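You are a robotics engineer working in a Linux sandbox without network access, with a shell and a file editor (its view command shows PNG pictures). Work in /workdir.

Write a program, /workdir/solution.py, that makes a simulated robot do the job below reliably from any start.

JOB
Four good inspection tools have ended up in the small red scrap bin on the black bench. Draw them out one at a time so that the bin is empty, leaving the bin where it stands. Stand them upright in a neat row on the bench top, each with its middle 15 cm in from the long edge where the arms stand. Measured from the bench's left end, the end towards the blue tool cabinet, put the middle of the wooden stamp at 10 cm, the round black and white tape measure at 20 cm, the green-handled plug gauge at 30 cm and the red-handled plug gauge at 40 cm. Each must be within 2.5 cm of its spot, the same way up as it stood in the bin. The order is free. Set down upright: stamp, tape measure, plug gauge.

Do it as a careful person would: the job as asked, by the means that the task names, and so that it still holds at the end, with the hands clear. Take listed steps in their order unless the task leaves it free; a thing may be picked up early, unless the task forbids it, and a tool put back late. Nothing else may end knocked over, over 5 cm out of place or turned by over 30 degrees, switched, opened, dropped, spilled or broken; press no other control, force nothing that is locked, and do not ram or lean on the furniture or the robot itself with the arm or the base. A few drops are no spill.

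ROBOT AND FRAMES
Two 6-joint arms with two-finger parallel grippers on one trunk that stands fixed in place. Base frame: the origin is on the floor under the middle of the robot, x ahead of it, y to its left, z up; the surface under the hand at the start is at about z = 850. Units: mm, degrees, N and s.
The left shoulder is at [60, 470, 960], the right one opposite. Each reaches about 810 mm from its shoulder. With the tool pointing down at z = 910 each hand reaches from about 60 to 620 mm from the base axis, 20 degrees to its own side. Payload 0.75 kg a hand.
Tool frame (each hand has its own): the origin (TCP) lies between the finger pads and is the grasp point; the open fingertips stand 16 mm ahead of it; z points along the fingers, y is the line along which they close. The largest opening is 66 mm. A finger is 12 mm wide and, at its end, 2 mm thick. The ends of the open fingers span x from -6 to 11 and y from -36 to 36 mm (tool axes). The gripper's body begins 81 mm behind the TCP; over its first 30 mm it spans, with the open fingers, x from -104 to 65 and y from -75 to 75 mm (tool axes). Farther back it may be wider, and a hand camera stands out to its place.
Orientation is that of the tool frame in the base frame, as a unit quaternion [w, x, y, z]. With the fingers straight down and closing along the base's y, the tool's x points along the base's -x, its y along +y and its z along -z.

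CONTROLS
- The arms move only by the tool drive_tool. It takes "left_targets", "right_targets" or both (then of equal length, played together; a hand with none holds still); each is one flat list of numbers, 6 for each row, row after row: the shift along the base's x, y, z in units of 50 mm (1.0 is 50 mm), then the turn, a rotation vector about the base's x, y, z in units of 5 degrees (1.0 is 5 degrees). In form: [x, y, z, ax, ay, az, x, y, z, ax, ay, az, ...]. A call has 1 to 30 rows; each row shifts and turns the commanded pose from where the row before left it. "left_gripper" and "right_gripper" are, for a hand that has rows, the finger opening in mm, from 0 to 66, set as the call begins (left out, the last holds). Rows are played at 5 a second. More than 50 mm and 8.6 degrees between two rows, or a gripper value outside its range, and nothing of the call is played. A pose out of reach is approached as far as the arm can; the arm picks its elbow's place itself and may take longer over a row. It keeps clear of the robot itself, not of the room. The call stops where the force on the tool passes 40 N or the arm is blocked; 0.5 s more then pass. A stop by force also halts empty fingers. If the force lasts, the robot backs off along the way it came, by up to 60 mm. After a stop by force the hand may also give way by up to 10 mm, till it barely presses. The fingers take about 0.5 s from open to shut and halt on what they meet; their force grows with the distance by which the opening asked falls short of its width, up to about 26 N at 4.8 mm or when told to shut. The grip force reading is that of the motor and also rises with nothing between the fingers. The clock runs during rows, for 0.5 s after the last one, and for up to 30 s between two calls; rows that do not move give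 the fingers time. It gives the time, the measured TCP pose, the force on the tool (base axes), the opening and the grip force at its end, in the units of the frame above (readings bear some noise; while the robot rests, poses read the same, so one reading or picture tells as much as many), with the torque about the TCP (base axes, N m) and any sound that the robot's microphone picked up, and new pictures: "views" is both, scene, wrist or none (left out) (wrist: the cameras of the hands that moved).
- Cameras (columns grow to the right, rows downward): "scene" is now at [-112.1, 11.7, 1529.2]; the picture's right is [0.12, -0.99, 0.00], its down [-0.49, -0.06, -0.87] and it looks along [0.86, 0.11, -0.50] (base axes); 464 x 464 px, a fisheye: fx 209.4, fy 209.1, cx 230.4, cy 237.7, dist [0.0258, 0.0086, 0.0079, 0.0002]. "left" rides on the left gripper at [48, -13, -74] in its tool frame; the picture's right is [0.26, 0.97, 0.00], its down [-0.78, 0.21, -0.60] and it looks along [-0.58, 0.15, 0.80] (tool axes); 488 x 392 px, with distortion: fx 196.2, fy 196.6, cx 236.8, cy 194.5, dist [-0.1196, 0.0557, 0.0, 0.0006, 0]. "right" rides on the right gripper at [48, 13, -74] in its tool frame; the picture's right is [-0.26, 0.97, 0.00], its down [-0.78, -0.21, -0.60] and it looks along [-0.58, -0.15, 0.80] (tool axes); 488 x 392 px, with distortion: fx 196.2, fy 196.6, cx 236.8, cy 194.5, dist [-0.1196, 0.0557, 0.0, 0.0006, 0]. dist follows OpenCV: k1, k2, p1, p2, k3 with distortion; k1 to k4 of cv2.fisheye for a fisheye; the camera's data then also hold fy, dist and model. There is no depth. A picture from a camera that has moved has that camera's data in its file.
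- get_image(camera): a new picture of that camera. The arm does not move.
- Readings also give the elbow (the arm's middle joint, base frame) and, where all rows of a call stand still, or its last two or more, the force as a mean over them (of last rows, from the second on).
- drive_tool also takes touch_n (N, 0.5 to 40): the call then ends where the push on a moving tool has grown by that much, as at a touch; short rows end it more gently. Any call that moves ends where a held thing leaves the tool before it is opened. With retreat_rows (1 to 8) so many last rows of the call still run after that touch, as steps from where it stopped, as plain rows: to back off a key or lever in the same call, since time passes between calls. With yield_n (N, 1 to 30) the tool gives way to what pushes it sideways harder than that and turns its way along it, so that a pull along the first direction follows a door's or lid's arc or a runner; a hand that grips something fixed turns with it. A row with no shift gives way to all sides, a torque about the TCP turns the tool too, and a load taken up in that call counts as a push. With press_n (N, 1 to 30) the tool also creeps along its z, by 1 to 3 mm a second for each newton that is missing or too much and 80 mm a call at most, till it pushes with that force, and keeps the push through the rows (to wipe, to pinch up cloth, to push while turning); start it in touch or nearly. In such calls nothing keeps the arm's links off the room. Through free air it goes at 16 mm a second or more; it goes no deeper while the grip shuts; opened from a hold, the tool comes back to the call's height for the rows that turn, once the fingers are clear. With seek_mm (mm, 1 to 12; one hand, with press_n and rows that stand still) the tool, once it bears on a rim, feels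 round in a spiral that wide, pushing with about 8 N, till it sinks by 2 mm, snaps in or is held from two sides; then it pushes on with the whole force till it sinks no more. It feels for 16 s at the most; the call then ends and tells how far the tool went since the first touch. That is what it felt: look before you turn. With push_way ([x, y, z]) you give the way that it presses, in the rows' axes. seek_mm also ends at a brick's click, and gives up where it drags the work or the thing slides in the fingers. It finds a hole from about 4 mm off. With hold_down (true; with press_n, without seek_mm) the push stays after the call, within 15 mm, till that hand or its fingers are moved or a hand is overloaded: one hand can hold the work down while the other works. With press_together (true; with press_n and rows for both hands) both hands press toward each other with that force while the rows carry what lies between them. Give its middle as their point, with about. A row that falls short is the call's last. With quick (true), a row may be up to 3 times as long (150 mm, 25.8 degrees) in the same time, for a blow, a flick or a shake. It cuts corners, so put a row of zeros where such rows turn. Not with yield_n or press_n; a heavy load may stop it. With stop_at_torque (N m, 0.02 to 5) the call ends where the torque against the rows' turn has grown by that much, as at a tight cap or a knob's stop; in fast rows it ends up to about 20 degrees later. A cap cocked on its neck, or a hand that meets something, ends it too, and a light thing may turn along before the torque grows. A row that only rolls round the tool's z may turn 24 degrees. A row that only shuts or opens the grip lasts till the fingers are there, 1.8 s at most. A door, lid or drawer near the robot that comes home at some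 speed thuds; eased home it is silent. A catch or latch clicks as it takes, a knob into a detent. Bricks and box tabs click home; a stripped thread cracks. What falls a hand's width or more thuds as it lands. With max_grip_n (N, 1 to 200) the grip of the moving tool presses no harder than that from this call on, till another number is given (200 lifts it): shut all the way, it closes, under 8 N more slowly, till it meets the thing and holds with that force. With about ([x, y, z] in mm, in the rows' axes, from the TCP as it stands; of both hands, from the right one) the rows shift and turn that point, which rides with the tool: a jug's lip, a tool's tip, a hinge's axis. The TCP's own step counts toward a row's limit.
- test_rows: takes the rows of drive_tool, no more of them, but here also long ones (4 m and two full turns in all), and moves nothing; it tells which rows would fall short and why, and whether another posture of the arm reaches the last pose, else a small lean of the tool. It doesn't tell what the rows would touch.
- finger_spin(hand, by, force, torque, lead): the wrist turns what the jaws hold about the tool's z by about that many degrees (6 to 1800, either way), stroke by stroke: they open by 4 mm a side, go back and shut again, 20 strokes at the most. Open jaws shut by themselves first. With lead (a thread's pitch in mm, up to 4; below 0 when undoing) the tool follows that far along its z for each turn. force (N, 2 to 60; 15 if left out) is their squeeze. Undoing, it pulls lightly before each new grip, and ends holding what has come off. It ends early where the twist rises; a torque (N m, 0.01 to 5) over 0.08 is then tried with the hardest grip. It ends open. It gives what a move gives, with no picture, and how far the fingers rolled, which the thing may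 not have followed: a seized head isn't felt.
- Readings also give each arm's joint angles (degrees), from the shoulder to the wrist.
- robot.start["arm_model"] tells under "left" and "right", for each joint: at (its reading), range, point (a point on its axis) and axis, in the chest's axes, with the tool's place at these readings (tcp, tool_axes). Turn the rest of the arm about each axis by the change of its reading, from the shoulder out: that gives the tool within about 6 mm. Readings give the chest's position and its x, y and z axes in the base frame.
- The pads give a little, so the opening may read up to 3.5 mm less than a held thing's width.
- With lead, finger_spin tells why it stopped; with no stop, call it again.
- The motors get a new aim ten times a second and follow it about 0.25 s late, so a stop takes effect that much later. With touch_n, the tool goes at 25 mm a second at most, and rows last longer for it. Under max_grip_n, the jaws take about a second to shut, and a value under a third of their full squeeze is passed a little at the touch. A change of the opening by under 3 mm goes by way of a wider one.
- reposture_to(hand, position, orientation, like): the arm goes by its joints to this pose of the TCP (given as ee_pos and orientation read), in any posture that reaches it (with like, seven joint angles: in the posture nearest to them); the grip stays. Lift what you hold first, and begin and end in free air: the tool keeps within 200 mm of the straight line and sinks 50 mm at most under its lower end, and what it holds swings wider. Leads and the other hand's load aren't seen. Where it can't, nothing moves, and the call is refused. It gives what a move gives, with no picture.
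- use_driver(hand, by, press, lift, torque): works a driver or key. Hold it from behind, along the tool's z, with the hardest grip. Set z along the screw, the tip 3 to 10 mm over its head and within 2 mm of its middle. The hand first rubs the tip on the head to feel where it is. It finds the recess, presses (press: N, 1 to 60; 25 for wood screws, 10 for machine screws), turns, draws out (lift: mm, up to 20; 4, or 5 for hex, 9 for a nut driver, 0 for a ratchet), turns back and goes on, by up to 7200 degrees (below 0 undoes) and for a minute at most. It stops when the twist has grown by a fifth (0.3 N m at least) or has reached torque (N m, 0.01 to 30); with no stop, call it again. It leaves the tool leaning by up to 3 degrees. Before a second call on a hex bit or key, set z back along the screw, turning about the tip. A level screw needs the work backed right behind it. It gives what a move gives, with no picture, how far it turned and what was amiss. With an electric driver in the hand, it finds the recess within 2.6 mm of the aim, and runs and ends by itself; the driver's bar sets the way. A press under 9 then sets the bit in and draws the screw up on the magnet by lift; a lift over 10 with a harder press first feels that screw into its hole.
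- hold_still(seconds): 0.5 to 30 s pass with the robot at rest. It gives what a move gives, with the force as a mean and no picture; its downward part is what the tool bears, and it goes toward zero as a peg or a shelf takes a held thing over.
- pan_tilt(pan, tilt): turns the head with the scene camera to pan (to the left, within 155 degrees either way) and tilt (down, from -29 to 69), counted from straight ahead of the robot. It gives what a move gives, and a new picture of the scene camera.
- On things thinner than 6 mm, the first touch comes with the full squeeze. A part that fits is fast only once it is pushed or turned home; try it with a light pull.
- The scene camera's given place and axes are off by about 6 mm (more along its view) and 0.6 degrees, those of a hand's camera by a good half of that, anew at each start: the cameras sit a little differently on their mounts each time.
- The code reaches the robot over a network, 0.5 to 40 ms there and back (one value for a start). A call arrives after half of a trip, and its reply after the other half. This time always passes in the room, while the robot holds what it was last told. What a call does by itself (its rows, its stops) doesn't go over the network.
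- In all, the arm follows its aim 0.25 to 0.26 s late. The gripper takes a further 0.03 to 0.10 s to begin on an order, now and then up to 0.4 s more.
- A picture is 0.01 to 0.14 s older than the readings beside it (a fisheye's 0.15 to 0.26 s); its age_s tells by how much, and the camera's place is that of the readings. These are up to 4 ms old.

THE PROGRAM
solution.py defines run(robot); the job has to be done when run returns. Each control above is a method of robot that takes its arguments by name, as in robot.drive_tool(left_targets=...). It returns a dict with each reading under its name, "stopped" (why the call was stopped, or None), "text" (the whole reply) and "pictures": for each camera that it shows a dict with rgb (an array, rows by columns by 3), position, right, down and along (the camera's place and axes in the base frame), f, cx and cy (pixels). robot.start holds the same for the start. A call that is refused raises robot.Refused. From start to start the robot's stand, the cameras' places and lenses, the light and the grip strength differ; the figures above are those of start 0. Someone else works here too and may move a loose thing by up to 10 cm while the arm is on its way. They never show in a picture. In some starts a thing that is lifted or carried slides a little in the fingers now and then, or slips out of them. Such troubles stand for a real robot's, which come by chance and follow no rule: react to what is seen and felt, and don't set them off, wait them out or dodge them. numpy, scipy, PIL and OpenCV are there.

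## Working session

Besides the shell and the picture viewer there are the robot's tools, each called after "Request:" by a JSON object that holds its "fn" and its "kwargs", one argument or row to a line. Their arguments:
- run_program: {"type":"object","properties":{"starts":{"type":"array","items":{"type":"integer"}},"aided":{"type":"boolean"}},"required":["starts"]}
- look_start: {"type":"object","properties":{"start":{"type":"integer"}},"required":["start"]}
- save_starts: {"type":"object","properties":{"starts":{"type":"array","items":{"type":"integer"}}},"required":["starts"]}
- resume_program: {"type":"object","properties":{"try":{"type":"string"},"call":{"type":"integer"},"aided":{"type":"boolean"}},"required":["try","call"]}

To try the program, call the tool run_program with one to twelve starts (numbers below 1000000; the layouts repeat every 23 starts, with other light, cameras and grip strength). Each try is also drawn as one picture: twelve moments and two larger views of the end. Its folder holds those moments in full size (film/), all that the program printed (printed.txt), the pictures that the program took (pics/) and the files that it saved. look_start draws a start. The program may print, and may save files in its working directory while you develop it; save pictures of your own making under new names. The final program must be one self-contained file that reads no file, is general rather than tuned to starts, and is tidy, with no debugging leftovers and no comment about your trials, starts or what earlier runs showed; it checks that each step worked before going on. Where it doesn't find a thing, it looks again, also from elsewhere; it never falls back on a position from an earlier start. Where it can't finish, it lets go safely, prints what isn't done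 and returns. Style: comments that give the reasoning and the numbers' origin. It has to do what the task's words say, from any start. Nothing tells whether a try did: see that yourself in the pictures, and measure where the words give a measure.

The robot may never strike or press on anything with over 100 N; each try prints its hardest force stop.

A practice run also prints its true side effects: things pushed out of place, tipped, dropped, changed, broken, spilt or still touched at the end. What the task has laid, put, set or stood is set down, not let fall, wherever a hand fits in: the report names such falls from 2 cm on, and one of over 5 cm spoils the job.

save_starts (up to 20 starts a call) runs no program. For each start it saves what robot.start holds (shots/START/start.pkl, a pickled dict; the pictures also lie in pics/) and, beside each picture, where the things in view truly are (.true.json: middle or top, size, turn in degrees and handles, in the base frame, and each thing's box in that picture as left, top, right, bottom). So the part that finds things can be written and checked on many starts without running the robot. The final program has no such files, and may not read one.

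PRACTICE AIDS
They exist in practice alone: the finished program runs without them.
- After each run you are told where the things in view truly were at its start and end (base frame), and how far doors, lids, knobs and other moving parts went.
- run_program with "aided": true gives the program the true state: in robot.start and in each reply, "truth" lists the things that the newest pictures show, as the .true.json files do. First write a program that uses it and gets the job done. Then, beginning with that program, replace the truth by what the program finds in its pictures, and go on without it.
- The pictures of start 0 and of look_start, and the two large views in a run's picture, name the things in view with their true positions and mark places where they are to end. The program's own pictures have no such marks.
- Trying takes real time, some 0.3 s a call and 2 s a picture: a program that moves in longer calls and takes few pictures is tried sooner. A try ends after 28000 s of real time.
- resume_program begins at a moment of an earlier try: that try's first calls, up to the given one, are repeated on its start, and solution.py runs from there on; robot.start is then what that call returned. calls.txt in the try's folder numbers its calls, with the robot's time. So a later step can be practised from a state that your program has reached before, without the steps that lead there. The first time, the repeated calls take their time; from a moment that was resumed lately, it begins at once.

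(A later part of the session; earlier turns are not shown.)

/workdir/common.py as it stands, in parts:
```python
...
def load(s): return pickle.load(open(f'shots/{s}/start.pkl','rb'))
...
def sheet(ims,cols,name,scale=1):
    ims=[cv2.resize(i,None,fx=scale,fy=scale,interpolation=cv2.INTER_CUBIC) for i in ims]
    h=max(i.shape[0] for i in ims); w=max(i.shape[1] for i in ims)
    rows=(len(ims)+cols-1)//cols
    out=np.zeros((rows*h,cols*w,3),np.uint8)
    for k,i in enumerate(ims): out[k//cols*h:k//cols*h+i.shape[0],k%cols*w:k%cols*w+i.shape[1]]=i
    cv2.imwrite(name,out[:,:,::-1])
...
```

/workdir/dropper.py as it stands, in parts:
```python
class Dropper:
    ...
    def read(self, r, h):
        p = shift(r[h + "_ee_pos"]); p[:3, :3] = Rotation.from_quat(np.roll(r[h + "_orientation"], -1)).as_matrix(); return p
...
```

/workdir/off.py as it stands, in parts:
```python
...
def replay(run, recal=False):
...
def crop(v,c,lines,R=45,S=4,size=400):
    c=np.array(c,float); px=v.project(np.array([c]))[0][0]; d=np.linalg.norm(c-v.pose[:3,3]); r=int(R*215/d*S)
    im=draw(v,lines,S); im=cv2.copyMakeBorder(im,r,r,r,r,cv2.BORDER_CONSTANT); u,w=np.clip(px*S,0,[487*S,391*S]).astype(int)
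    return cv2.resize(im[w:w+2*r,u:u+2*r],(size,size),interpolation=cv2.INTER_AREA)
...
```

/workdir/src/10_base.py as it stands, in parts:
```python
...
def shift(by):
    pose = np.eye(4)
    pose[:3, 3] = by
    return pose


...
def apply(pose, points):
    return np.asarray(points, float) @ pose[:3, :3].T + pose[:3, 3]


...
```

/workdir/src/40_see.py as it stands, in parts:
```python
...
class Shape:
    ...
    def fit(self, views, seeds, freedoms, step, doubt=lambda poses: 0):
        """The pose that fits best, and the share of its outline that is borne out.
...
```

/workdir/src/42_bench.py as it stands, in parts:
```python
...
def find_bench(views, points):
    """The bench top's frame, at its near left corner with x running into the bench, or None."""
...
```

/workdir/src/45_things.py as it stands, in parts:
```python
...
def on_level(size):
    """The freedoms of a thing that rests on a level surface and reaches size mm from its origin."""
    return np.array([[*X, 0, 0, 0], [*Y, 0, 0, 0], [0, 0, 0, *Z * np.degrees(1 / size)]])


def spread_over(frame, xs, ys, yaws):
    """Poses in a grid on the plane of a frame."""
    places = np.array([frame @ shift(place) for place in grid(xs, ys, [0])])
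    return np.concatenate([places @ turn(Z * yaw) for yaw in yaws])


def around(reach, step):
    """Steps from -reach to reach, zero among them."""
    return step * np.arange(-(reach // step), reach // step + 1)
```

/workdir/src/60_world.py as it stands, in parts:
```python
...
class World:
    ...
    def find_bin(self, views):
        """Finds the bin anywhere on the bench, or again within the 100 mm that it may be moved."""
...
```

Request:
{"fn": "run_program", "kwargs": {
  "starts": [0,1,2,3,4,5,6,7,8,9,10,12],
  "aided": true
}}

```text
start 0: the program ran to its end; ended at 275 s after 163 calls; force stops 0; side effects: stamp was dropped, not set down; rubber stamp was let fall 14 cm into its place; picture: runs/012_start0/film.png
truly, at the start (base frame, mm): rubber stamp middle [355.0, -170.0, 893.0], turned -90.0 degrees; bench front strip top [425.0, -450.0, 850.0], turned -90.0 degrees; tape measure middle [420.0, -170.0, 887.0], turned -90.0 degrees; green plug gauge middle [490.0, -140.0, 911.0], turned -90.0 degrees; red plug gauge middle [490.0, -200.0, 911.0], turned -90.0 degrees; scrap tray middle [430.0, -170.0, 912.0], turned -90.0 degrees; job card middle [630.0, 210.0, 851.0], turned -87.0 degrees; drilled flange middle [660.0, -100.0, 866.0], turned -145.0 degrees; scrubbing brush middle [647.0, -325.0, 892.0], turned 0.0 degrees
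truly, at the end (base frame, mm): rubber stamp middle [355.0, -203.0, 893.0], turned -103.0 degrees; bench front strip top [425.0, -450.0, 850.0], turned -90.0 degrees; tape measure middle [420.0, -170.0, 887.0], turned -90.0 degrees; green plug gauge middle [450.0, 102.0, 907.0], turned -45.0 degrees; red plug gauge middle [455.0, -3.0, 907.0], turned -28.0 degrees; scrap tray middle [430.0, -170.0, 912.0], turned -90.0 degrees; scrubbing brush middle [647.0, -325.0, 892.0], turned 0.0 degrees; drilled flange middle [660.0, -100.0, 866.0], turned -145.0 degrees
truly, parts that move: parts scale tare button slides from 0 (shut) to 2 (open) mm: -0 at the start, -0 to -0 on the way, -0 at the end

start 1: the program ran to its end; ended at 316 s after 159 calls; force stops 0; side effects: go gauge tipped; go gauge was dropped, not set down; green plug gauge was let fall 11 cm into its place; picture: runs/012_start1/film.png
truly, at the start (base frame, mm): rubber stamp middle [255.0, -170.0, 893.0], turned -90.0 degrees; bench front strip top [325.0, -450.0, 850.0], turned -90.0 degrees; tape measure middle [320.0, -170.0, 887.0], turned -90.0 degrees; green plug gauge middle [390.0, -140.0, 911.0], turned -90.0 degrees; red plug gauge middle [390.0, -200.0, 911.0], turned -90.0 degrees; scrap tray middle [330.0, -170.0, 912.0], turned -90.0 degrees; job card middle [530.0, 210.0, 851.0], turned -87.0 degrees; drilled flange middle [560.0, -100.0, 866.0], turned -145.0 degrees; scrubbing brush middle [547.0, -325.0, 892.0], turned 0.0 degrees; bolt middle [645.0, 150.0, 857.0], turned -66.0 degrees; bolt middle [675.0, 85.0, 857.0], turned -128.0 degrees; bolt middle [715.0, 160.0, 857.0], turned -98.0 degrees; ink pad middle [718.0, -90.0, 858.0], turned 180.0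 degrees; bronze bush middle [700.0, -275.0, 864.0], turned -90.0 degrees
truly, at the end (base frame, mm): rubber stamp middle [255.0, -170.0, 893.0], turned -90.0 degrees; bench front strip top [325.0, -450.0, 850.0], turned -90.0 degrees; tape measure middle [316.0, -169.0, 887.0], turned -94.0 degrees; green plug gauge middle [356.0, -191.0, 867.0], turned 114.0 degrees; red plug gauge middle [390.0, -200.0, 911.0], turned -90.0 degrees; job card middle [530.0, 210.0, 851.0], turned -87.0 degrees; washer middle [575.0, 335.0, 851.0], turned -90.0 degrees; washer middle [632.0, 312.0, 851.0], turned -90.0 degrees; nut middle [655.0, 275.0, 853.0], turned -30.0 degrees; washer middle [660.0, 350.0, 851.0], turned -90.0 degrees; scrap tray middle [330.0, -170.0, 912.0], turned -90.0 degrees; washer middle [715.0, 340.0, 851.0], turned -90.0 degrees; nut middle [722.0, 298.0, 853.0], turned -70.0 degrees; scrubbing brush middle [547.0, -325.0, 892.0], turned 0.0 degrees; bolt middle [675.0, 85.0, 857.0], turned -128.0 degrees; turned flange middle [560.0, -550.0, 866.0], turned -100.0 degrees
truly, parts that move: parts scale tare button slides from 0 (shut) to 2 (open) mm: -0 at the start, -0 to -0 on the way, -0 at the end

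start 2: the program ran to its end; ended at 815 s after 354 calls; force stops 0; side effects: go gauge tipped; stamp tipped; go gauge is still touched; stamp was dropped, not set down; go gauge was dropped, not set down; rubber stamp was let fall 13 cm into its place; picture: runs/012_start2/film.png
truly, at the start (base frame, mm): rubber stamp middle [305.0, -170.0, 893.0], turned -90.0 degrees; bench front strip top [375.0, -450.0, 850.0], turned -90.0 degrees; tape measure middle [370.0, -170.0, 887.0], turned -90.0 degrees; green plug gauge middle [440.0, -140.0, 911.0], turned -90.0 degrees; red plug gauge middle [440.0, -200.0, 911.0], turned -90.0 degrees; scrap tray middle [380.0, -170.0, 912.0], turned -90.0 degrees; job card middle [580.0, 210.0, 851.0], turned -87.0 degrees; drilled flange middle [610.0, -100.0, 866.0], turned -145.0 degrees; bolt middle [695.0, 150.0, 857.0], turned -66.0 degrees; scrubbing brush middle [597.0, -325.0, 892.0], turned 0.0 degrees; bolt middle [725.0, 85.0, 857.0], turned -128.0 degrees
truly, at the end (base frame, mm): rubber stamp middle [318.0, -157.0, 876.0], turned 70.0 degrees; bench front strip top [375.0, -450.0, 850.0], turned -90.0 degrees; tape measure middle [371.0, -170.0, 887.0], turned -90.0 degrees; green plug gauge middle [173.0, -28.0, 101.0], turned -88.0 degrees; red plug gauge middle [396.0, -4.0, 907.0], turned -8.0 degrees; job card middle [580.0, 210.0, 851.0], turned -87.0 degrees; washer middle [625.0, 335.0, 851.0], turned -90.0 degrees; washer middle [682.0, 312.0, 851.0], turned -90.0 degrees; washer middle [710.0, 350.0, 851.0], turned -90.0 degrees; scrap tray middle [380.0, -171.0, 912.0], turned -90.0 degrees; washer middle [765.0, 340.0, 851.0], turned -90.0 degrees; nut middle [772.0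, 298.0, 853.0], turned -70.0 degrees; bolt middle [725.0, 85.0, 857.0], turned -128.0 degrees; scrubbing brush middle [597.0, -325.0, 892.0], turned 0.0 degrees; bolt middle [785.0, 65.0, 857.0], turned -75.0 degrees
truly, parts that move: parts scale tare button slides from 0 (shut) to 2 (open) mm: -0 at the start, -0 to -0 on the way, -0 at the end

start 3: the program ran to its end; ended at 1381 s after 462 calls; force stops 0; side effects: tape measure tipped; tape measure was dropped, not set down; tape measure was let fall 18 cm into its place; picture: runs/012_start3/film.png
truly, at the start (base frame, mm): rubber stamp middle [355.0, -170.0, 893.0], turned -90.0 degrees; bench front strip top [425.0, -450.0, 850.0], turned -90.0 degrees; tape measure middle [420.0, -170.0, 887.0], turned -90.0 degrees; green plug gauge middle [490.0, -140.0, 911.0], turned -90.0 degrees; red plug gauge middle [490.0, -200.0, 911.0], turned -90.0 degrees; scrap tray middle [430.0, -170.0, 912.0], turned -90.0 degrees; scrubbing brush middle [647.0, -325.0, 892.0], turned 0.0 degrees; drilled flange middle [660.0, -100.0, 866.0], turned -145.0 degrees; job card middle [630.0, 210.0, 851.0], turned -87.0 degrees
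truly, at the end (base frame, mm): rubber stamp middle [454.0, 302.0, 889.0], turned 88.0 degrees; bench front strip top [425.0, -450.0, 850.0], turned -90.0 degrees; tape measure middle [354.0, -197.0, 870.0], turned 90.0 degrees; green plug gauge middle [447.0, 99.0, 907.0], turned -147.0 degrees; red plug gauge middle [450.0, 1.0, 907.0], turned -14.0 degrees; job card middle [630.0, 210.0, 851.0], turned -87.0 degrees; washer middle [675.0, 335.0, 851.0], turned -90.0 degrees; washer middle [732.0, 312.0, 851.0], turned -90.0 degrees; washer middle [760.0, 350.0, 851.0], turned -90.0 degrees; bolt middle [745.0, 150.0, 857.0], turned -66.0 degrees; washer middle [815.0, 340.0, 851.0], turned -90.0 degrees; scrap tray middle [427.0, -171.0, 912.0], turned -89.0 degrees; bolt middle [775.0, 85.0, 857.0], turned -128.0 degrees; bolt middle [835.0, 65.0, 857.0], turned -75.0 degrees
truly, parts that move: parts scale tare button slides from 0 (shut) to 2 (open) mm: -0 at the start, -0 to -0 on the way, -0 at the end

start 4: the program ran to its end; ended at 666 s after 369 calls; force stops 0; side effects: go gauge was dropped, not set down; tape measure was dropped, not set down; stamp was dropped, not set down; picture: runs/012_start4/film.png
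truly, at the start (base frame, mm): rubber stamp middle [255.0, -170.0, 893.0], turned -90.0 degrees; bench front strip top [325.0, -450.0, 850.0], turned -90.0 degrees; tape measure middle [320.0, -170.0, 887.0], turned -90.0 degrees; green plug gauge middle [390.0, -140.0, 911.0], turned -90.0 degrees; red plug gauge middle [390.0, -200.0, 911.0], turned -90.0 degrees; scrap tray middle [330.0, -170.0, 912.0], turned -90.0 degrees; scrubbing brush middle [547.0, -325.0, 892.0], turned 0.0 degrees; drilled flange middle [560.0, -100.0, 866.0], turned -145.0 degrees; job card middle [530.0, 210.0, 851.0], turned -87.0 degrees; washer middle [575.0, 335.0, 851.0], turned -90.0 degrees; bolt middle [645.0, 150.0, 857.0], turned -66.0 degrees; bronze bush middle [700.0, -275.0, 864.0], turned -90.0 degrees; bronze bush middle [700.0, -317.0, 864.0], turned -70.0 degrees; bolt middle [675.0, 85.0, 857.0], turned -128.0 degrees; bronze bush middle [700.0, -359.0, 864.0], turned -50.0 degrees; ink pad middle [718.0, -90.0, 858.0], turned 180.0 degrees
truly, at the end (base frame, mm): rubber stamp middle [351.0, 301.0, 889.0], turned 90.0 degrees; bench front strip top [325.0, -450.0, 850.0], turned -90.0 degrees; tape measure middle [352.0, 208.0, 883.0], turned 92.0 degrees; green plug gauge middle [352.0, 101.0, 907.0], turned -146.0 degrees; red plug gauge middle [350.0, -4.0, 907.0], turned 2.0 degrees; scrap tray middle [330.0, -170.0, 912.0], turned -90.0 degrees; scrubbing brush middle [547.0, -325.0, 892.0], turned 0.0 degrees; washer middle [575.0, 335.0, 851.0], turned -90.0 degrees; turned flange middle [560.0, -550.0, 866.0], turned -100.0 degrees; job card middle [530.0, 210.0, 851.0], turned -87.0 degrees
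truly, parts that move: parts scale tare button slides from 0 (shut) to 2 (open) mm: -0 at the start, -0 to -0 on the way, -0 at the end

start 5: the program ran to its end; ended at 550 s after 308 calls; force stops 0; side effects: none; picture: runs/012_start5/film.png
truly, at the start (base frame, mm): rubber stamp middle [305.0, -170.0, 893.0], turned -90.0 degrees; bench front strip top [375.0, -450.0, 850.0], turned -90.0 degrees; tape measure middle [370.0, -170.0, 887.0], turned -90.0 degrees; green plug gauge middle [440.0, -140.0, 911.0], turned -90.0 degrees; red plug gauge middle [440.0, -200.0, 911.0], turned -90.0 degrees; scrap tray middle [380.0, -170.0, 912.0], turned -90.0 degrees; job card middle [580.0, 210.0, 851.0], turned -87.0 degrees; drilled flange middle [610.0, -100.0, 866.0], turned -145.0 degrees; scrubbing brush middle [597.0, -325.0, 892.0], turned 0.0 degrees; bolt middle [695.0, 150.0, 857.0], turned -66.0 degrees; bolt middle [725.0, 85.0, 857.0], turned -128.0 degrees
truly, at the end (base frame, mm): rubber stamp middle [402.0, 301.0, 889.0], turned 89.0 degrees; bench front strip top [375.0, -450.0, 850.0], turned -90.0 degrees; tape measure middle [404.0, 198.0, 883.0], turned 91.0 degrees; green plug gauge middle [393.0, 101.0, 907.0], turned -54.0 degrees; red plug gauge middle [402.0, -1.0, 907.0], turned -14.0 degrees; scrap tray middle [380.0, -170.0, 912.0], turned -90.0 degrees; scrubbing brush middle [597.0, -325.0, 892.0], turned 0.0 degrees; job card middle [580.0, 210.0, 851.0], turned -87.0 degrees; washer middle [625.0, 335.0, 851.0], turned -90.0 degrees

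start 6: the program ran to its end; ended at 528 s after 294 calls; force stops 0; side effects: stamp tipped; stamp was dropped, not set down; picture: runs/012_start6/film.png
truly, at the start (base frame, mm): rubber stamp middle [355.0, -170.0, 893.0], turned -90.0 degrees; bench front strip top [425.0, -450.0, 850.0], turned -90.0 degrees; tape measure middle [420.0, -170.0, 887.0], turned -90.0 degrees; green plug gauge middle [490.0, -140.0, 911.0], turned -90.0 degrees; red plug gauge middle [490.0, -200.0, 911.0], turned -90.0 degrees; scrap tray middle [430.0, -170.0, 912.0], turned -90.0 degrees; drilled flange middle [660.0, -100.0, 866.0], turned -145.0 degrees; scrubbing brush middle [647.0, -325.0, 892.0], turned 0.0 degrees
truly, at the end (base frame, mm): rubber stamp middle [397.0, 92.0, 872.0], turned -33.0 degrees; bench front strip top [425.0, -450.0, 850.0], turned -90.0 degrees; tape measure middle [420.0, -170.0, 887.0], turned -90.0 degrees; green plug gauge middle [439.0, 101.0, 907.0], turned 161.0 degrees; red plug gauge middle [452.0, -3.0, 907.0], turned -33.0 degrees; scrap tray middle [430.0, -170.0, 912.0], turned -90.0 degrees; drilled flange middle [660.0, -100.0, 866.0], turned -145.0 degrees; scrubbing brush middle [647.0, -325.0, 892.0], turned 0.0 degrees; job card middle [630.0, 210.0, 851.0], turned -87.0 degrees
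truly, parts that move: parts scale tare button slides from 0 (shut) to 2 (open) mm: -0 at the start, -0 to -0 on the way, -0 at the end

start 7: the program ran to its end; ended at 284 s after 139 calls; force stops 0; side effects: go gauge tipped; go gauge was dropped, not set down; green plug gauge was let fall 17 cm into its place; picture: runs/012_start7/film.png
truly, at the start (base frame, mm): rubber stamp middle [255.0, -170.0, 893.0], turned -90.0 degrees; bench front strip top [325.0, -450.0, 850.0], turned -90.0 degrees; tape measure middle [320.0, -170.0, 887.0], turned -90.0 degrees; green plug gauge middle [390.0, -140.0, 911.0], turned -90.0 degrees; red plug gauge middle [390.0, -200.0, 911.0], turned -90.0 degrees; scrap tray middle [330.0, -170.0, 912.0], turned -90.0 degrees; job card middle [530.0, 210.0, 851.0], turned -87.0 degrees; drilled flange middle [560.0, -100.0, 866.0], turned -145.0 degrees; scrubbing brush middle [547.0, -325.0, 892.0], turned 0.0 degrees; bolt middle [645.0, 150.0, 857.0], turned -66.0 degrees; bolt middle [675.0, 85.0, 857.0], turned -128.0 degrees; bolt middle [715.0, 160.0, 857.0], turned -98.0 degrees; bronze bush middle [700.0, -275.0, 864.0], turned -90.0 degrees
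truly, at the end (base frame, mm): rubber stamp middle [255.0, -170.0, 893.0], turned -90.0 degrees; bench front strip top [325.0, -450.0, 850.0], turned -90.0 degrees; tape measure middle [313.0, -167.0, 887.0], turned -100.0 degrees; green plug gauge middle [348.0, -191.0, 867.0], turned -33.0 degrees; red plug gauge middle [390.0, -200.0, 911.0], turned -90.0 degrees; job card middle [530.0, 210.0, 851.0], turned -87.0 degrees; washer middle [575.0, 335.0, 851.0], turned -90.0 degrees; washer middle [632.0, 312.0, 851.0], turned -90.0 degrees; nut middle [655.0, 275.0, 853.0], turned -30.0 degrees; washer middle [660.0, 350.0, 851.0], turned -90.0 degrees; scrap tray middle [330.0, -171.0, 912.0], turned -90.0 degrees; washer middle [715.0, 340.0, 851.0], turned -90.0 degrees; nut middle [722.0, 298.0, 853.0], turned -70.0 degrees; scrubbing brush middle [547.0, -325.0, 892.0], turned 0.0 degrees; bolt middle [675.0, 85.0, 857.0], turned -128.0 degrees; turned flange middle [560.0, -550.0, 866.0], turned -100.0 degrees
truly, parts that move: parts scale tare button slides from 0 (shut) to 2 (open) mm: -0 at the start, -0 to -0 on the way, -0 at the end

start 8: the program ran to its end; ended at 504 s after 298 calls; force stops 0; side effects: nogo gauge was dropped, not set down; red plug gauge was let fall 15 cm into its place; picture: runs/012_start8/film.png
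truly, at the start (base frame, mm): rubber stamp middle [305.0, -170.0, 893.0], turned -90.0 degrees; bench front strip top [375.0, -450.0, 850.0], turned -90.0 degrees; tape measure middle [370.0, -170.0, 887.0], turned -90.0 degrees; green plug gauge middle [440.0, -140.0, 911.0], turned -90.0 degrees; red plug gauge middle [440.0, -200.0, 911.0], turned -90.0 degrees; scrap tray middle [380.0, -170.0, 912.0], turned -90.0 degrees; drilled flange middle [610.0, -100.0, 866.0], turned -145.0 degrees; job card middle [580.0, 210.0, 851.0], turned -87.0 degrees; scrubbing brush middle [597.0, -325.0, 892.0], turned 0.0 degrees
truly, at the end (base frame, mm): rubber stamp middle [403.0, 301.0, 889.0], turned 88.0 degrees; bench front strip top [375.0, -450.0, 850.0], turned -90.0 degrees; tape measure middle [401.0, 200.0, 883.0], turned -89.0 degrees; green plug gauge middle [404.0, 97.0, 907.0], turned -67.0 degrees; red plug gauge middle [400.0, -1.0, 907.0], turned -17.0 degrees; scrap tray middle [380.0, -170.0, 912.0], turned -90.0 degrees; scrubbing brush middle [597.0, -325.0, 892.0], turned 0.0 degrees; turned flange middle [610.0, -550.0, 866.0], turned -100.0 degrees
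truly, parts that move: parts scale tare button slides from 0 (shut) to 2 (open) mm: -0 at the start, -0 to -0 on the way, -0 at the end

start 9: the program ran to its end; ended at 1214 s after 538 calls; force stops 0; side effects: stamp on the floor; stamp was dropped, not set down; picture: runs/012_start9/film.png
truly, at the start (base frame, mm): rubber stamp middle [355.0, -170.0, 893.0], turned -90.0 degrees; bench front strip top [425.0, -450.0, 850.0], turned -90.0 degrees; tape measure middle [420.0, -170.0, 887.0], turned -90.0 degrees; green plug gauge middle [490.0, -140.0, 911.0], turned -90.0 degrees; red plug gauge middle [490.0, -200.0, 911.0], turned -90.0 degrees; scrap tray middle [430.0, -170.0, 912.0], turned -90.0 degrees; job card middle [630.0, 210.0, 851.0], turned -87.0 degrees; drilled flange middle [660.0, -100.0, 866.0], turned -145.0 degrees
truly, at the end (base frame, mm): rubber stamp middle [246.0, 285.0, 39.0], turned -106.0 degrees; bench front strip top [425.0, -450.0, 850.0], turned -90.0 degrees; tape measure middle [448.0, 200.0, 883.0], turned -88.0 degrees; green plug gauge middle [449.0, 100.0, 907.0], turned -106.0 degrees; red plug gauge middle [450.0, 2.0, 907.0], turned -14.0 degrees; scrap tray middle [430.0, -170.0, 912.0], turned -90.0 degrees; scrubbing brush middle [647.0, -325.0, 892.0], turned 0.0 degrees
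truly, parts that move: parts scale tare button slides from 0 (shut) to 2 (open) mm: -0 at the start, -0 to -0 on the way, -0 at the end

start 10: the program ran to its end; ended at 143 s after 75 calls; force stops 0; side effects: go gauge tipped; go gauge was dropped, not set down; picture: runs/012_start10/film.png
truly, at the start (base frame, mm): rubber stamp middle [255.0, -170.0, 893.0], turned -90.0 degrees; bench front strip top [325.0, -450.0, 850.0], turned -90.0 degrees; tape measure middle [320.0, -170.0, 887.0], turned -90.0 degrees; green plug gauge middle [390.0, -140.0, 911.0], turned -90.0 degrees; red plug gauge middle [390.0, -200.0, 911.0], turned -90.0 degrees; scrap tray middle [330.0, -170.0, 912.0], turned -90.0 degrees; job card middle [530.0, 210.0, 851.0], turned -87.0 degrees; drilled flange middle [560.0, -100.0, 866.0], turned -145.0 degrees; bolt middle [645.0, 150.0, 857.0], turned -66.0 degrees; scrubbing brush middle [547.0, -325.0, 892.0], turned 0.0 degrees; washer middle [632.0, 312.0, 851.0], turned -90.0 degrees; nut middle [655.0, 275.0, 853.0], turned -30.0 degrees; bolt middle [675.0, 85.0, 857.0], turned -128.0 degrees
truly, at the end (base frame, mm): rubber stamp middle [255.0, -170.0, 893.0], turned -90.0 degrees; bench front strip top [325.0, -450.0, 850.0], turned -90.0 degrees; tape measure middle [320.0, -170.0, 887.0], turned -90.0 degrees; green plug gauge middle [279.0, -48.0, 863.0], turned -84.0 degrees; red plug gauge middle [390.0, -200.0, 911.0], turned -90.0 degrees; scrap tray middle [330.0, -170.0, 912.0], turned -90.0 degrees; drilled flange middle [560.0, -100.0, 866.0], turned -145.0 degrees; scrubbing brush middle [547.0, -325.0, 892.0], turned 0.0 degrees; job card middle [530.0, 210.0, 851.0],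 turned -87.0 degrees

start 12: the program ran to its end; ended at 246 s after 144 calls; force stops 0; side effects: nogo gauge tipped; nogo gauge was dropped, not set down; red plug gauge was let fall 16 cm into its place; picture: runs/012_start12/film.png
truly, at the start (base frame, mm): rubber stamp middle [355.0, -170.0, 893.0], turned -90.0 degrees; bench front strip top [425.0, -450.0, 850.0], turned -90.0 degrees; tape measure middle [420.0, -170.0, 887.0], turned -90.0 degrees; green plug gauge middle [490.0, -140.0, 911.0], turned -90.0 degrees; red plug gauge middle [490.0, -200.0, 911.0], turned -90.0 degrees; scrap tray middle [430.0, -170.0, 912.0], turned -90.0 degrees; drilled flange middle [660.0, -100.0, 866.0], turned -145.0 degrees; scrubbing brush middle [647.0, -325.0, 892.0], turned 0.0 degrees; job card middle [630.0, 210.0, 851.0], turned -87.0 degrees
truly, at the end (base frame, mm): rubber stamp middle [355.0, -170.0, 893.0], turned -90.0 degrees; bench front strip top [425.0, -450.0, 850.0], turned -90.0 degrees; tape measure middle [420.0, -170.0, 887.0], turned -90.0 degrees; green plug gauge middle [448.0, 99.0, 907.0], turned -61.0 degrees; red plug gauge middle [385.0, -65.0, 863.0], turned -66.0 degrees; scrap tray middle [430.0, -170.0, 912.0], turned -90.0 degrees; drilled flange middle [660.0, -100.0, 866.0], turned -145.0 degrees; scrubbing brush middle [647.0, -325.0, 892.0], turned 0.0 degrees; job card middle [630.0, 210.0, 851.0], turned -87.0 degrees
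```

```bash
cd /workdir; cat > drops.py <<'E'
import sys,glob,pickle,re,numpy as np
NM={'stamp':'rubber stamp','tape ':'tape measure','green':'green plug gauge','red p':'red plug gauge'}
for d in sorted(glob.glob(f'runs/{sys.argv[1]}_start*'),key=lambda d:int(d.split('start')[1])):
    L=pickle.load(open(d+'/log.pkl','rb')); N=open(d+'/notes.txt').read().splitlines()
    e=[t for t in L[0][2]['truth'] if t['name']=='scrap tray'][0]['centre'][0]-430
    for k,l in enumerate(N):
        if 'PRINT' in l and ('left the tool' in l or 'not in the fingers' in l):
            i=int(l.split()[0]); nm=l.split('PRINT ')[1][:5]; h='left' if 'left_targets' in L[i][1] else 'right'
            t=next((t for n,kw,r in L[i+3:] if r['pictures'] for t in r.get('truth',[]) if t['name']==NM[nm]),None)
            f=next((x for x in N[k:] if 'found '+nm in x and ' 130 ' in x),'')
            nx=next((x for x in N[k+1:] if ' plan ' in x or 'PRINT' in x),'')
            print(d[9:],int(e),i,nm,'own' if any('DROP' in x for x in N[k-2:k]) else 'REAL',np.round(np.subtract(L[i][2][h+'_ee_pos'],[e,0,0])).astype(int),'->',t and (np.subtract(t['centre'],[e,0,0]).astype(int).tolist(),t['tilt']),'|',' '.join(f.split()[-2:]),'|','ok' if ' plan ' in nx else nx.split(':')[-1][:12])
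E
python3 drops.py 012
```

```text
start0 0 90 green own [359  -1 951] -> ([448, 100, 935], 0) |  | ok
start0 0 149 stamp own [ 357 -167 1065] -> ([355, -203, 893], 0) | 0 0.54 |  no hand can
start1 -100 56 green own [ 489 -137 1021] -> ([485, -145, 911], 0) | 0 0.42 | ok
start1 -100 78 green own [ 486 -136 1071] -> ([456, -191, 867], 94) | 90 0.44 |  no hand can
start2 -50 60 green own [ 402  -25 1041] -> ([223, -27, 102], 156) | 0 0.14 | ok
start2 -50 153 red p own [ 496 -206 1019] -> ([489, -204, 911], 0) | 0 0.43 | ok
start2 -50 201 stamp own [ 365  -80 1074] -> ([368, -157, 876], 108) | 90 0.29 |  no hand can
start3 0 59 green own [ 477 -128 1109] -> ([490, -141, 911], 0) | 0 0.51 | ok
start3 0 115 green own [447 101 950] -> ([373, 163, 863], 95) | 90 0.61 | ok
start3 0 170 green own [356  32 948] -> ([340, 25, 862], 96) | 90 0.5 | ok
start3 0 311 tape  own [ 360 -117 1081] -> ([354, -197, 870], 90) | 90 0.35 |  no hand can
start4 -100 59 green own [ 475  -40 1108] -> ([474, -57, 907], 0) | 0 0.49 | ok
start4 -100 79 green own [468 -64 995] -> ([421, 31, 863], 95) | 90 0.52 | ok
start4 -100 170 red p own [ 466  -74 1094] -> ([459, 4, 933], 15) |  | ok
start4 -100 210 stamp own [ 355  -14 1013] -> ([355, -14, 889], 0) | 0 0.55 | ok
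start4 -100 262 tape  own [ 417 -172  991] -> ([409, -180, 887], 1) | 0 0.5 | ok
start4 -100 286 tape  own [ 391 -119 1062] -> ([386, -182, 887], 1) | 0 0.57 | ok
start5 -50 60 green own [ 432  -71 1108] -> ([464, 15, 863], 95) | 90 0.47 | ok
start5 -50 199 tape  REAL [ 422 -177  988] -> ([415, -176, 887], 1) | 0 0.5 | ok
start5 -50 257 tape  own [345 156 936] -> ([345, 124, 883], 1) | 0 0.48 | ok
start6 0 95 green own [445  98 949] -> ([414, 173, 863], 95) | 90 0.52 | ok
start6 0 119 green own [414 178 958] -> ([328, 160, 863], 94) | 90 0.53 | ok
start6 0 144 green own [332 167 940] -> ([330, 177, 863], 95) | 90 0.57 | ok
start6 0 199 red p own [ 492 -202  986] -> ([482, -207, 911], 0) | 90 0.29 |  the held th
start6 0 201 red p REAL [ 492 -198 1034] -> ([482, -207, 911], 0) | 90 0.29 | ok
start6 0 260 stamp own [ 357  -58 1080] -> ([397, 92, 872], 108) | 90 0.35 |  no hand can
start7 -100 58 green own [ 495 -136 1087] -> ([448, -191, 867], 95) | 90 0.49 |  no hand can
start8 -50 60 green own [ 464  -22 1050] -> ([468, -31, 907], 0) | 0 0.5 | ok
start8 -50 83 green own [474 -26 951] -> ([445, 102, 933], 1) |  | ok
start8 -50 123 red p own [ 453  -28 1088] -> ([460, -50, 907], 0) | 0 0.53 | ok
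start8 -50 143 red p own [465 -42 953] -> ([459, -44, 1012], 1) |  | ok
start8 -50 267 tape  own [353  12 922] -> ([447, 201, 925], 2) |  | 
start9 0 172 stamp own [341 149 936] -> ([246, 285, 39], 0) | 90 0.0 | ok
start9 0 297 tape  own [348  15 993] -> ([352, 4, 883], 1) | 90 0.45 | ok
start9 0 316 tape  own [350  -4 996] -> ([336, 31, 883], 1) | 0 0.48 | ok
start9 0 336 tape  own [331  35 921] -> ([334, 35, 957], 0) |  | 
start10 -100 61 green own [ 476  -36 1080] -> ([379, -48, 863], 95) | 90 0.51 |  no hand can
start12 0 124 red p own [ 449  -20 1021] -> ([385, -65, 863], 95) | 90 0.31 |  no hand can
```

```bash
cd /workdir; cat > t31.py <<'E'
from common import *
import sys
ims=[]
for a in sys.argv[2:]:
    run,i=a.split(':'); L=pickle.load(open(f'runs/{sys.argv[1]}_start{run}/log.pkl','rb'))
    for j in [j for j in range(int(i),len(L)) if L[j][2]['pictures']][1:2]:
        for c,p in L[j][2]['pictures'].items():
            im=(255*(p['rgb']/255)**0.8).astype(np.uint8)[:330,70:420].copy(); cv2.putText(im,f'{run} {j} {c}',(5,15),0,0.5,(255,255,0),1); ims.append(im)
sheet(ims,4,'v/a.png')
E
python3 t31.py 012 0:149 1:78 2:201 3:311 6:260 7:58 10:61 12:124
```

```text
(no output)
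```

View /workdir/v/a.png

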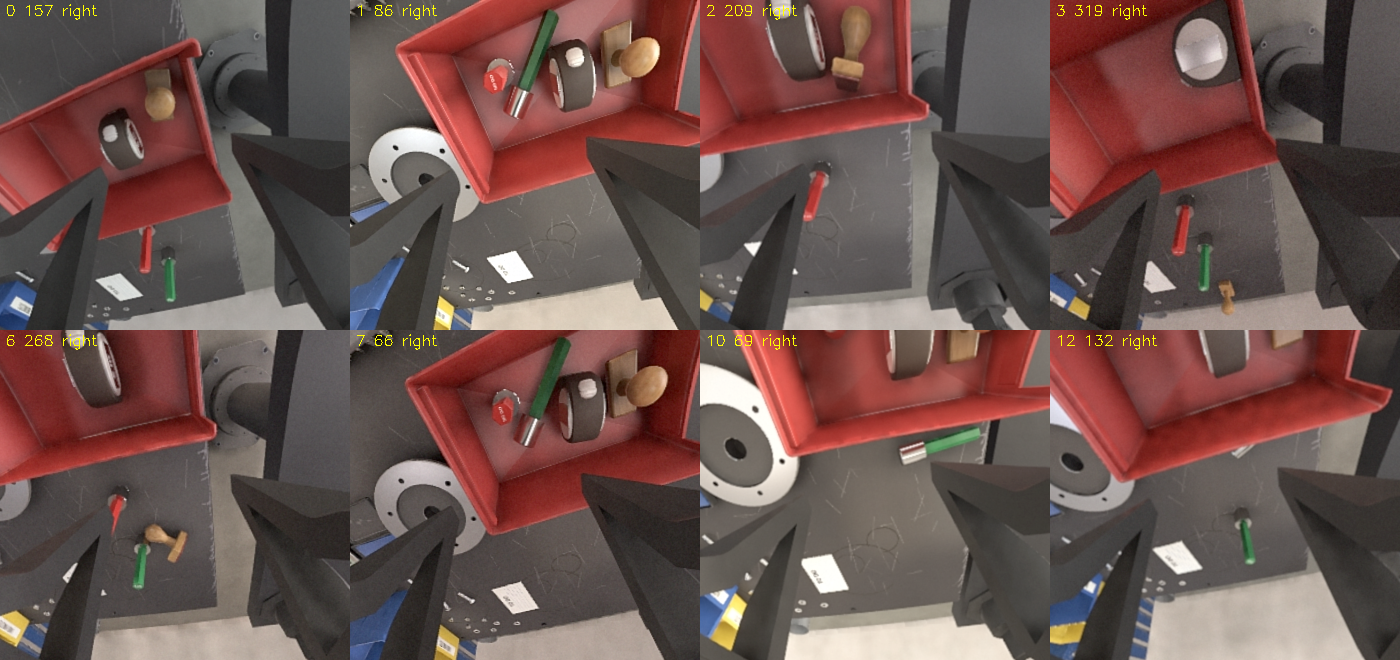

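```bash
cd /workdir; cat > t32.py <<'E'
from off import *
import off
L,A,V,S,pts=replay('012_start9')
W=World(); W.bench=find_bench(S,pts); W.find_bin(S)
P=[[-117.5,0,0],[-117.5,0,75],[-70,0,125],[117.5,0,125],[117.5,0,0],[-117.5,0,0]]
lines=[apply(W.bin,np.add(P,[0,s*75,0])) for s in(-1,1)]
vs=[S[9],S[11],S[12],S[13]]+[v for v in V if v.cam=='left' and v.i>46][:2]
sheet([crop(v,W.bin[:3,3]+[-40,0,60],lines,130,4,450) for v in vs],3,'v/a.png')
off.note=lambda *a:None
t=W.tools[3]
for i in(297,316):
  vs=[v for v in V if v.i>i][:2]; c=np.array(vs[1].T['tape measure']['centre'])
  for r in [np.eye(4)]+t.lying:
    seeds=spread_over(shift([*c[:2],W.bench[2,3]]),around(16,8),around(16,8),range(0,360,15))@r
    print(i,round(t.shape.fit(vs,seeds,on_level(35),8)[1],3),end=' ')
  print()
E
python3 t32.py
```

```text
bin [ 434.9 -169.2] 0.5 0.47
297 0.437 297 0.201 297 0.2 297 0.39 297 0.446 
316 0.481 316 0.192 316 0.188 316 0.417 316 0.463 
```

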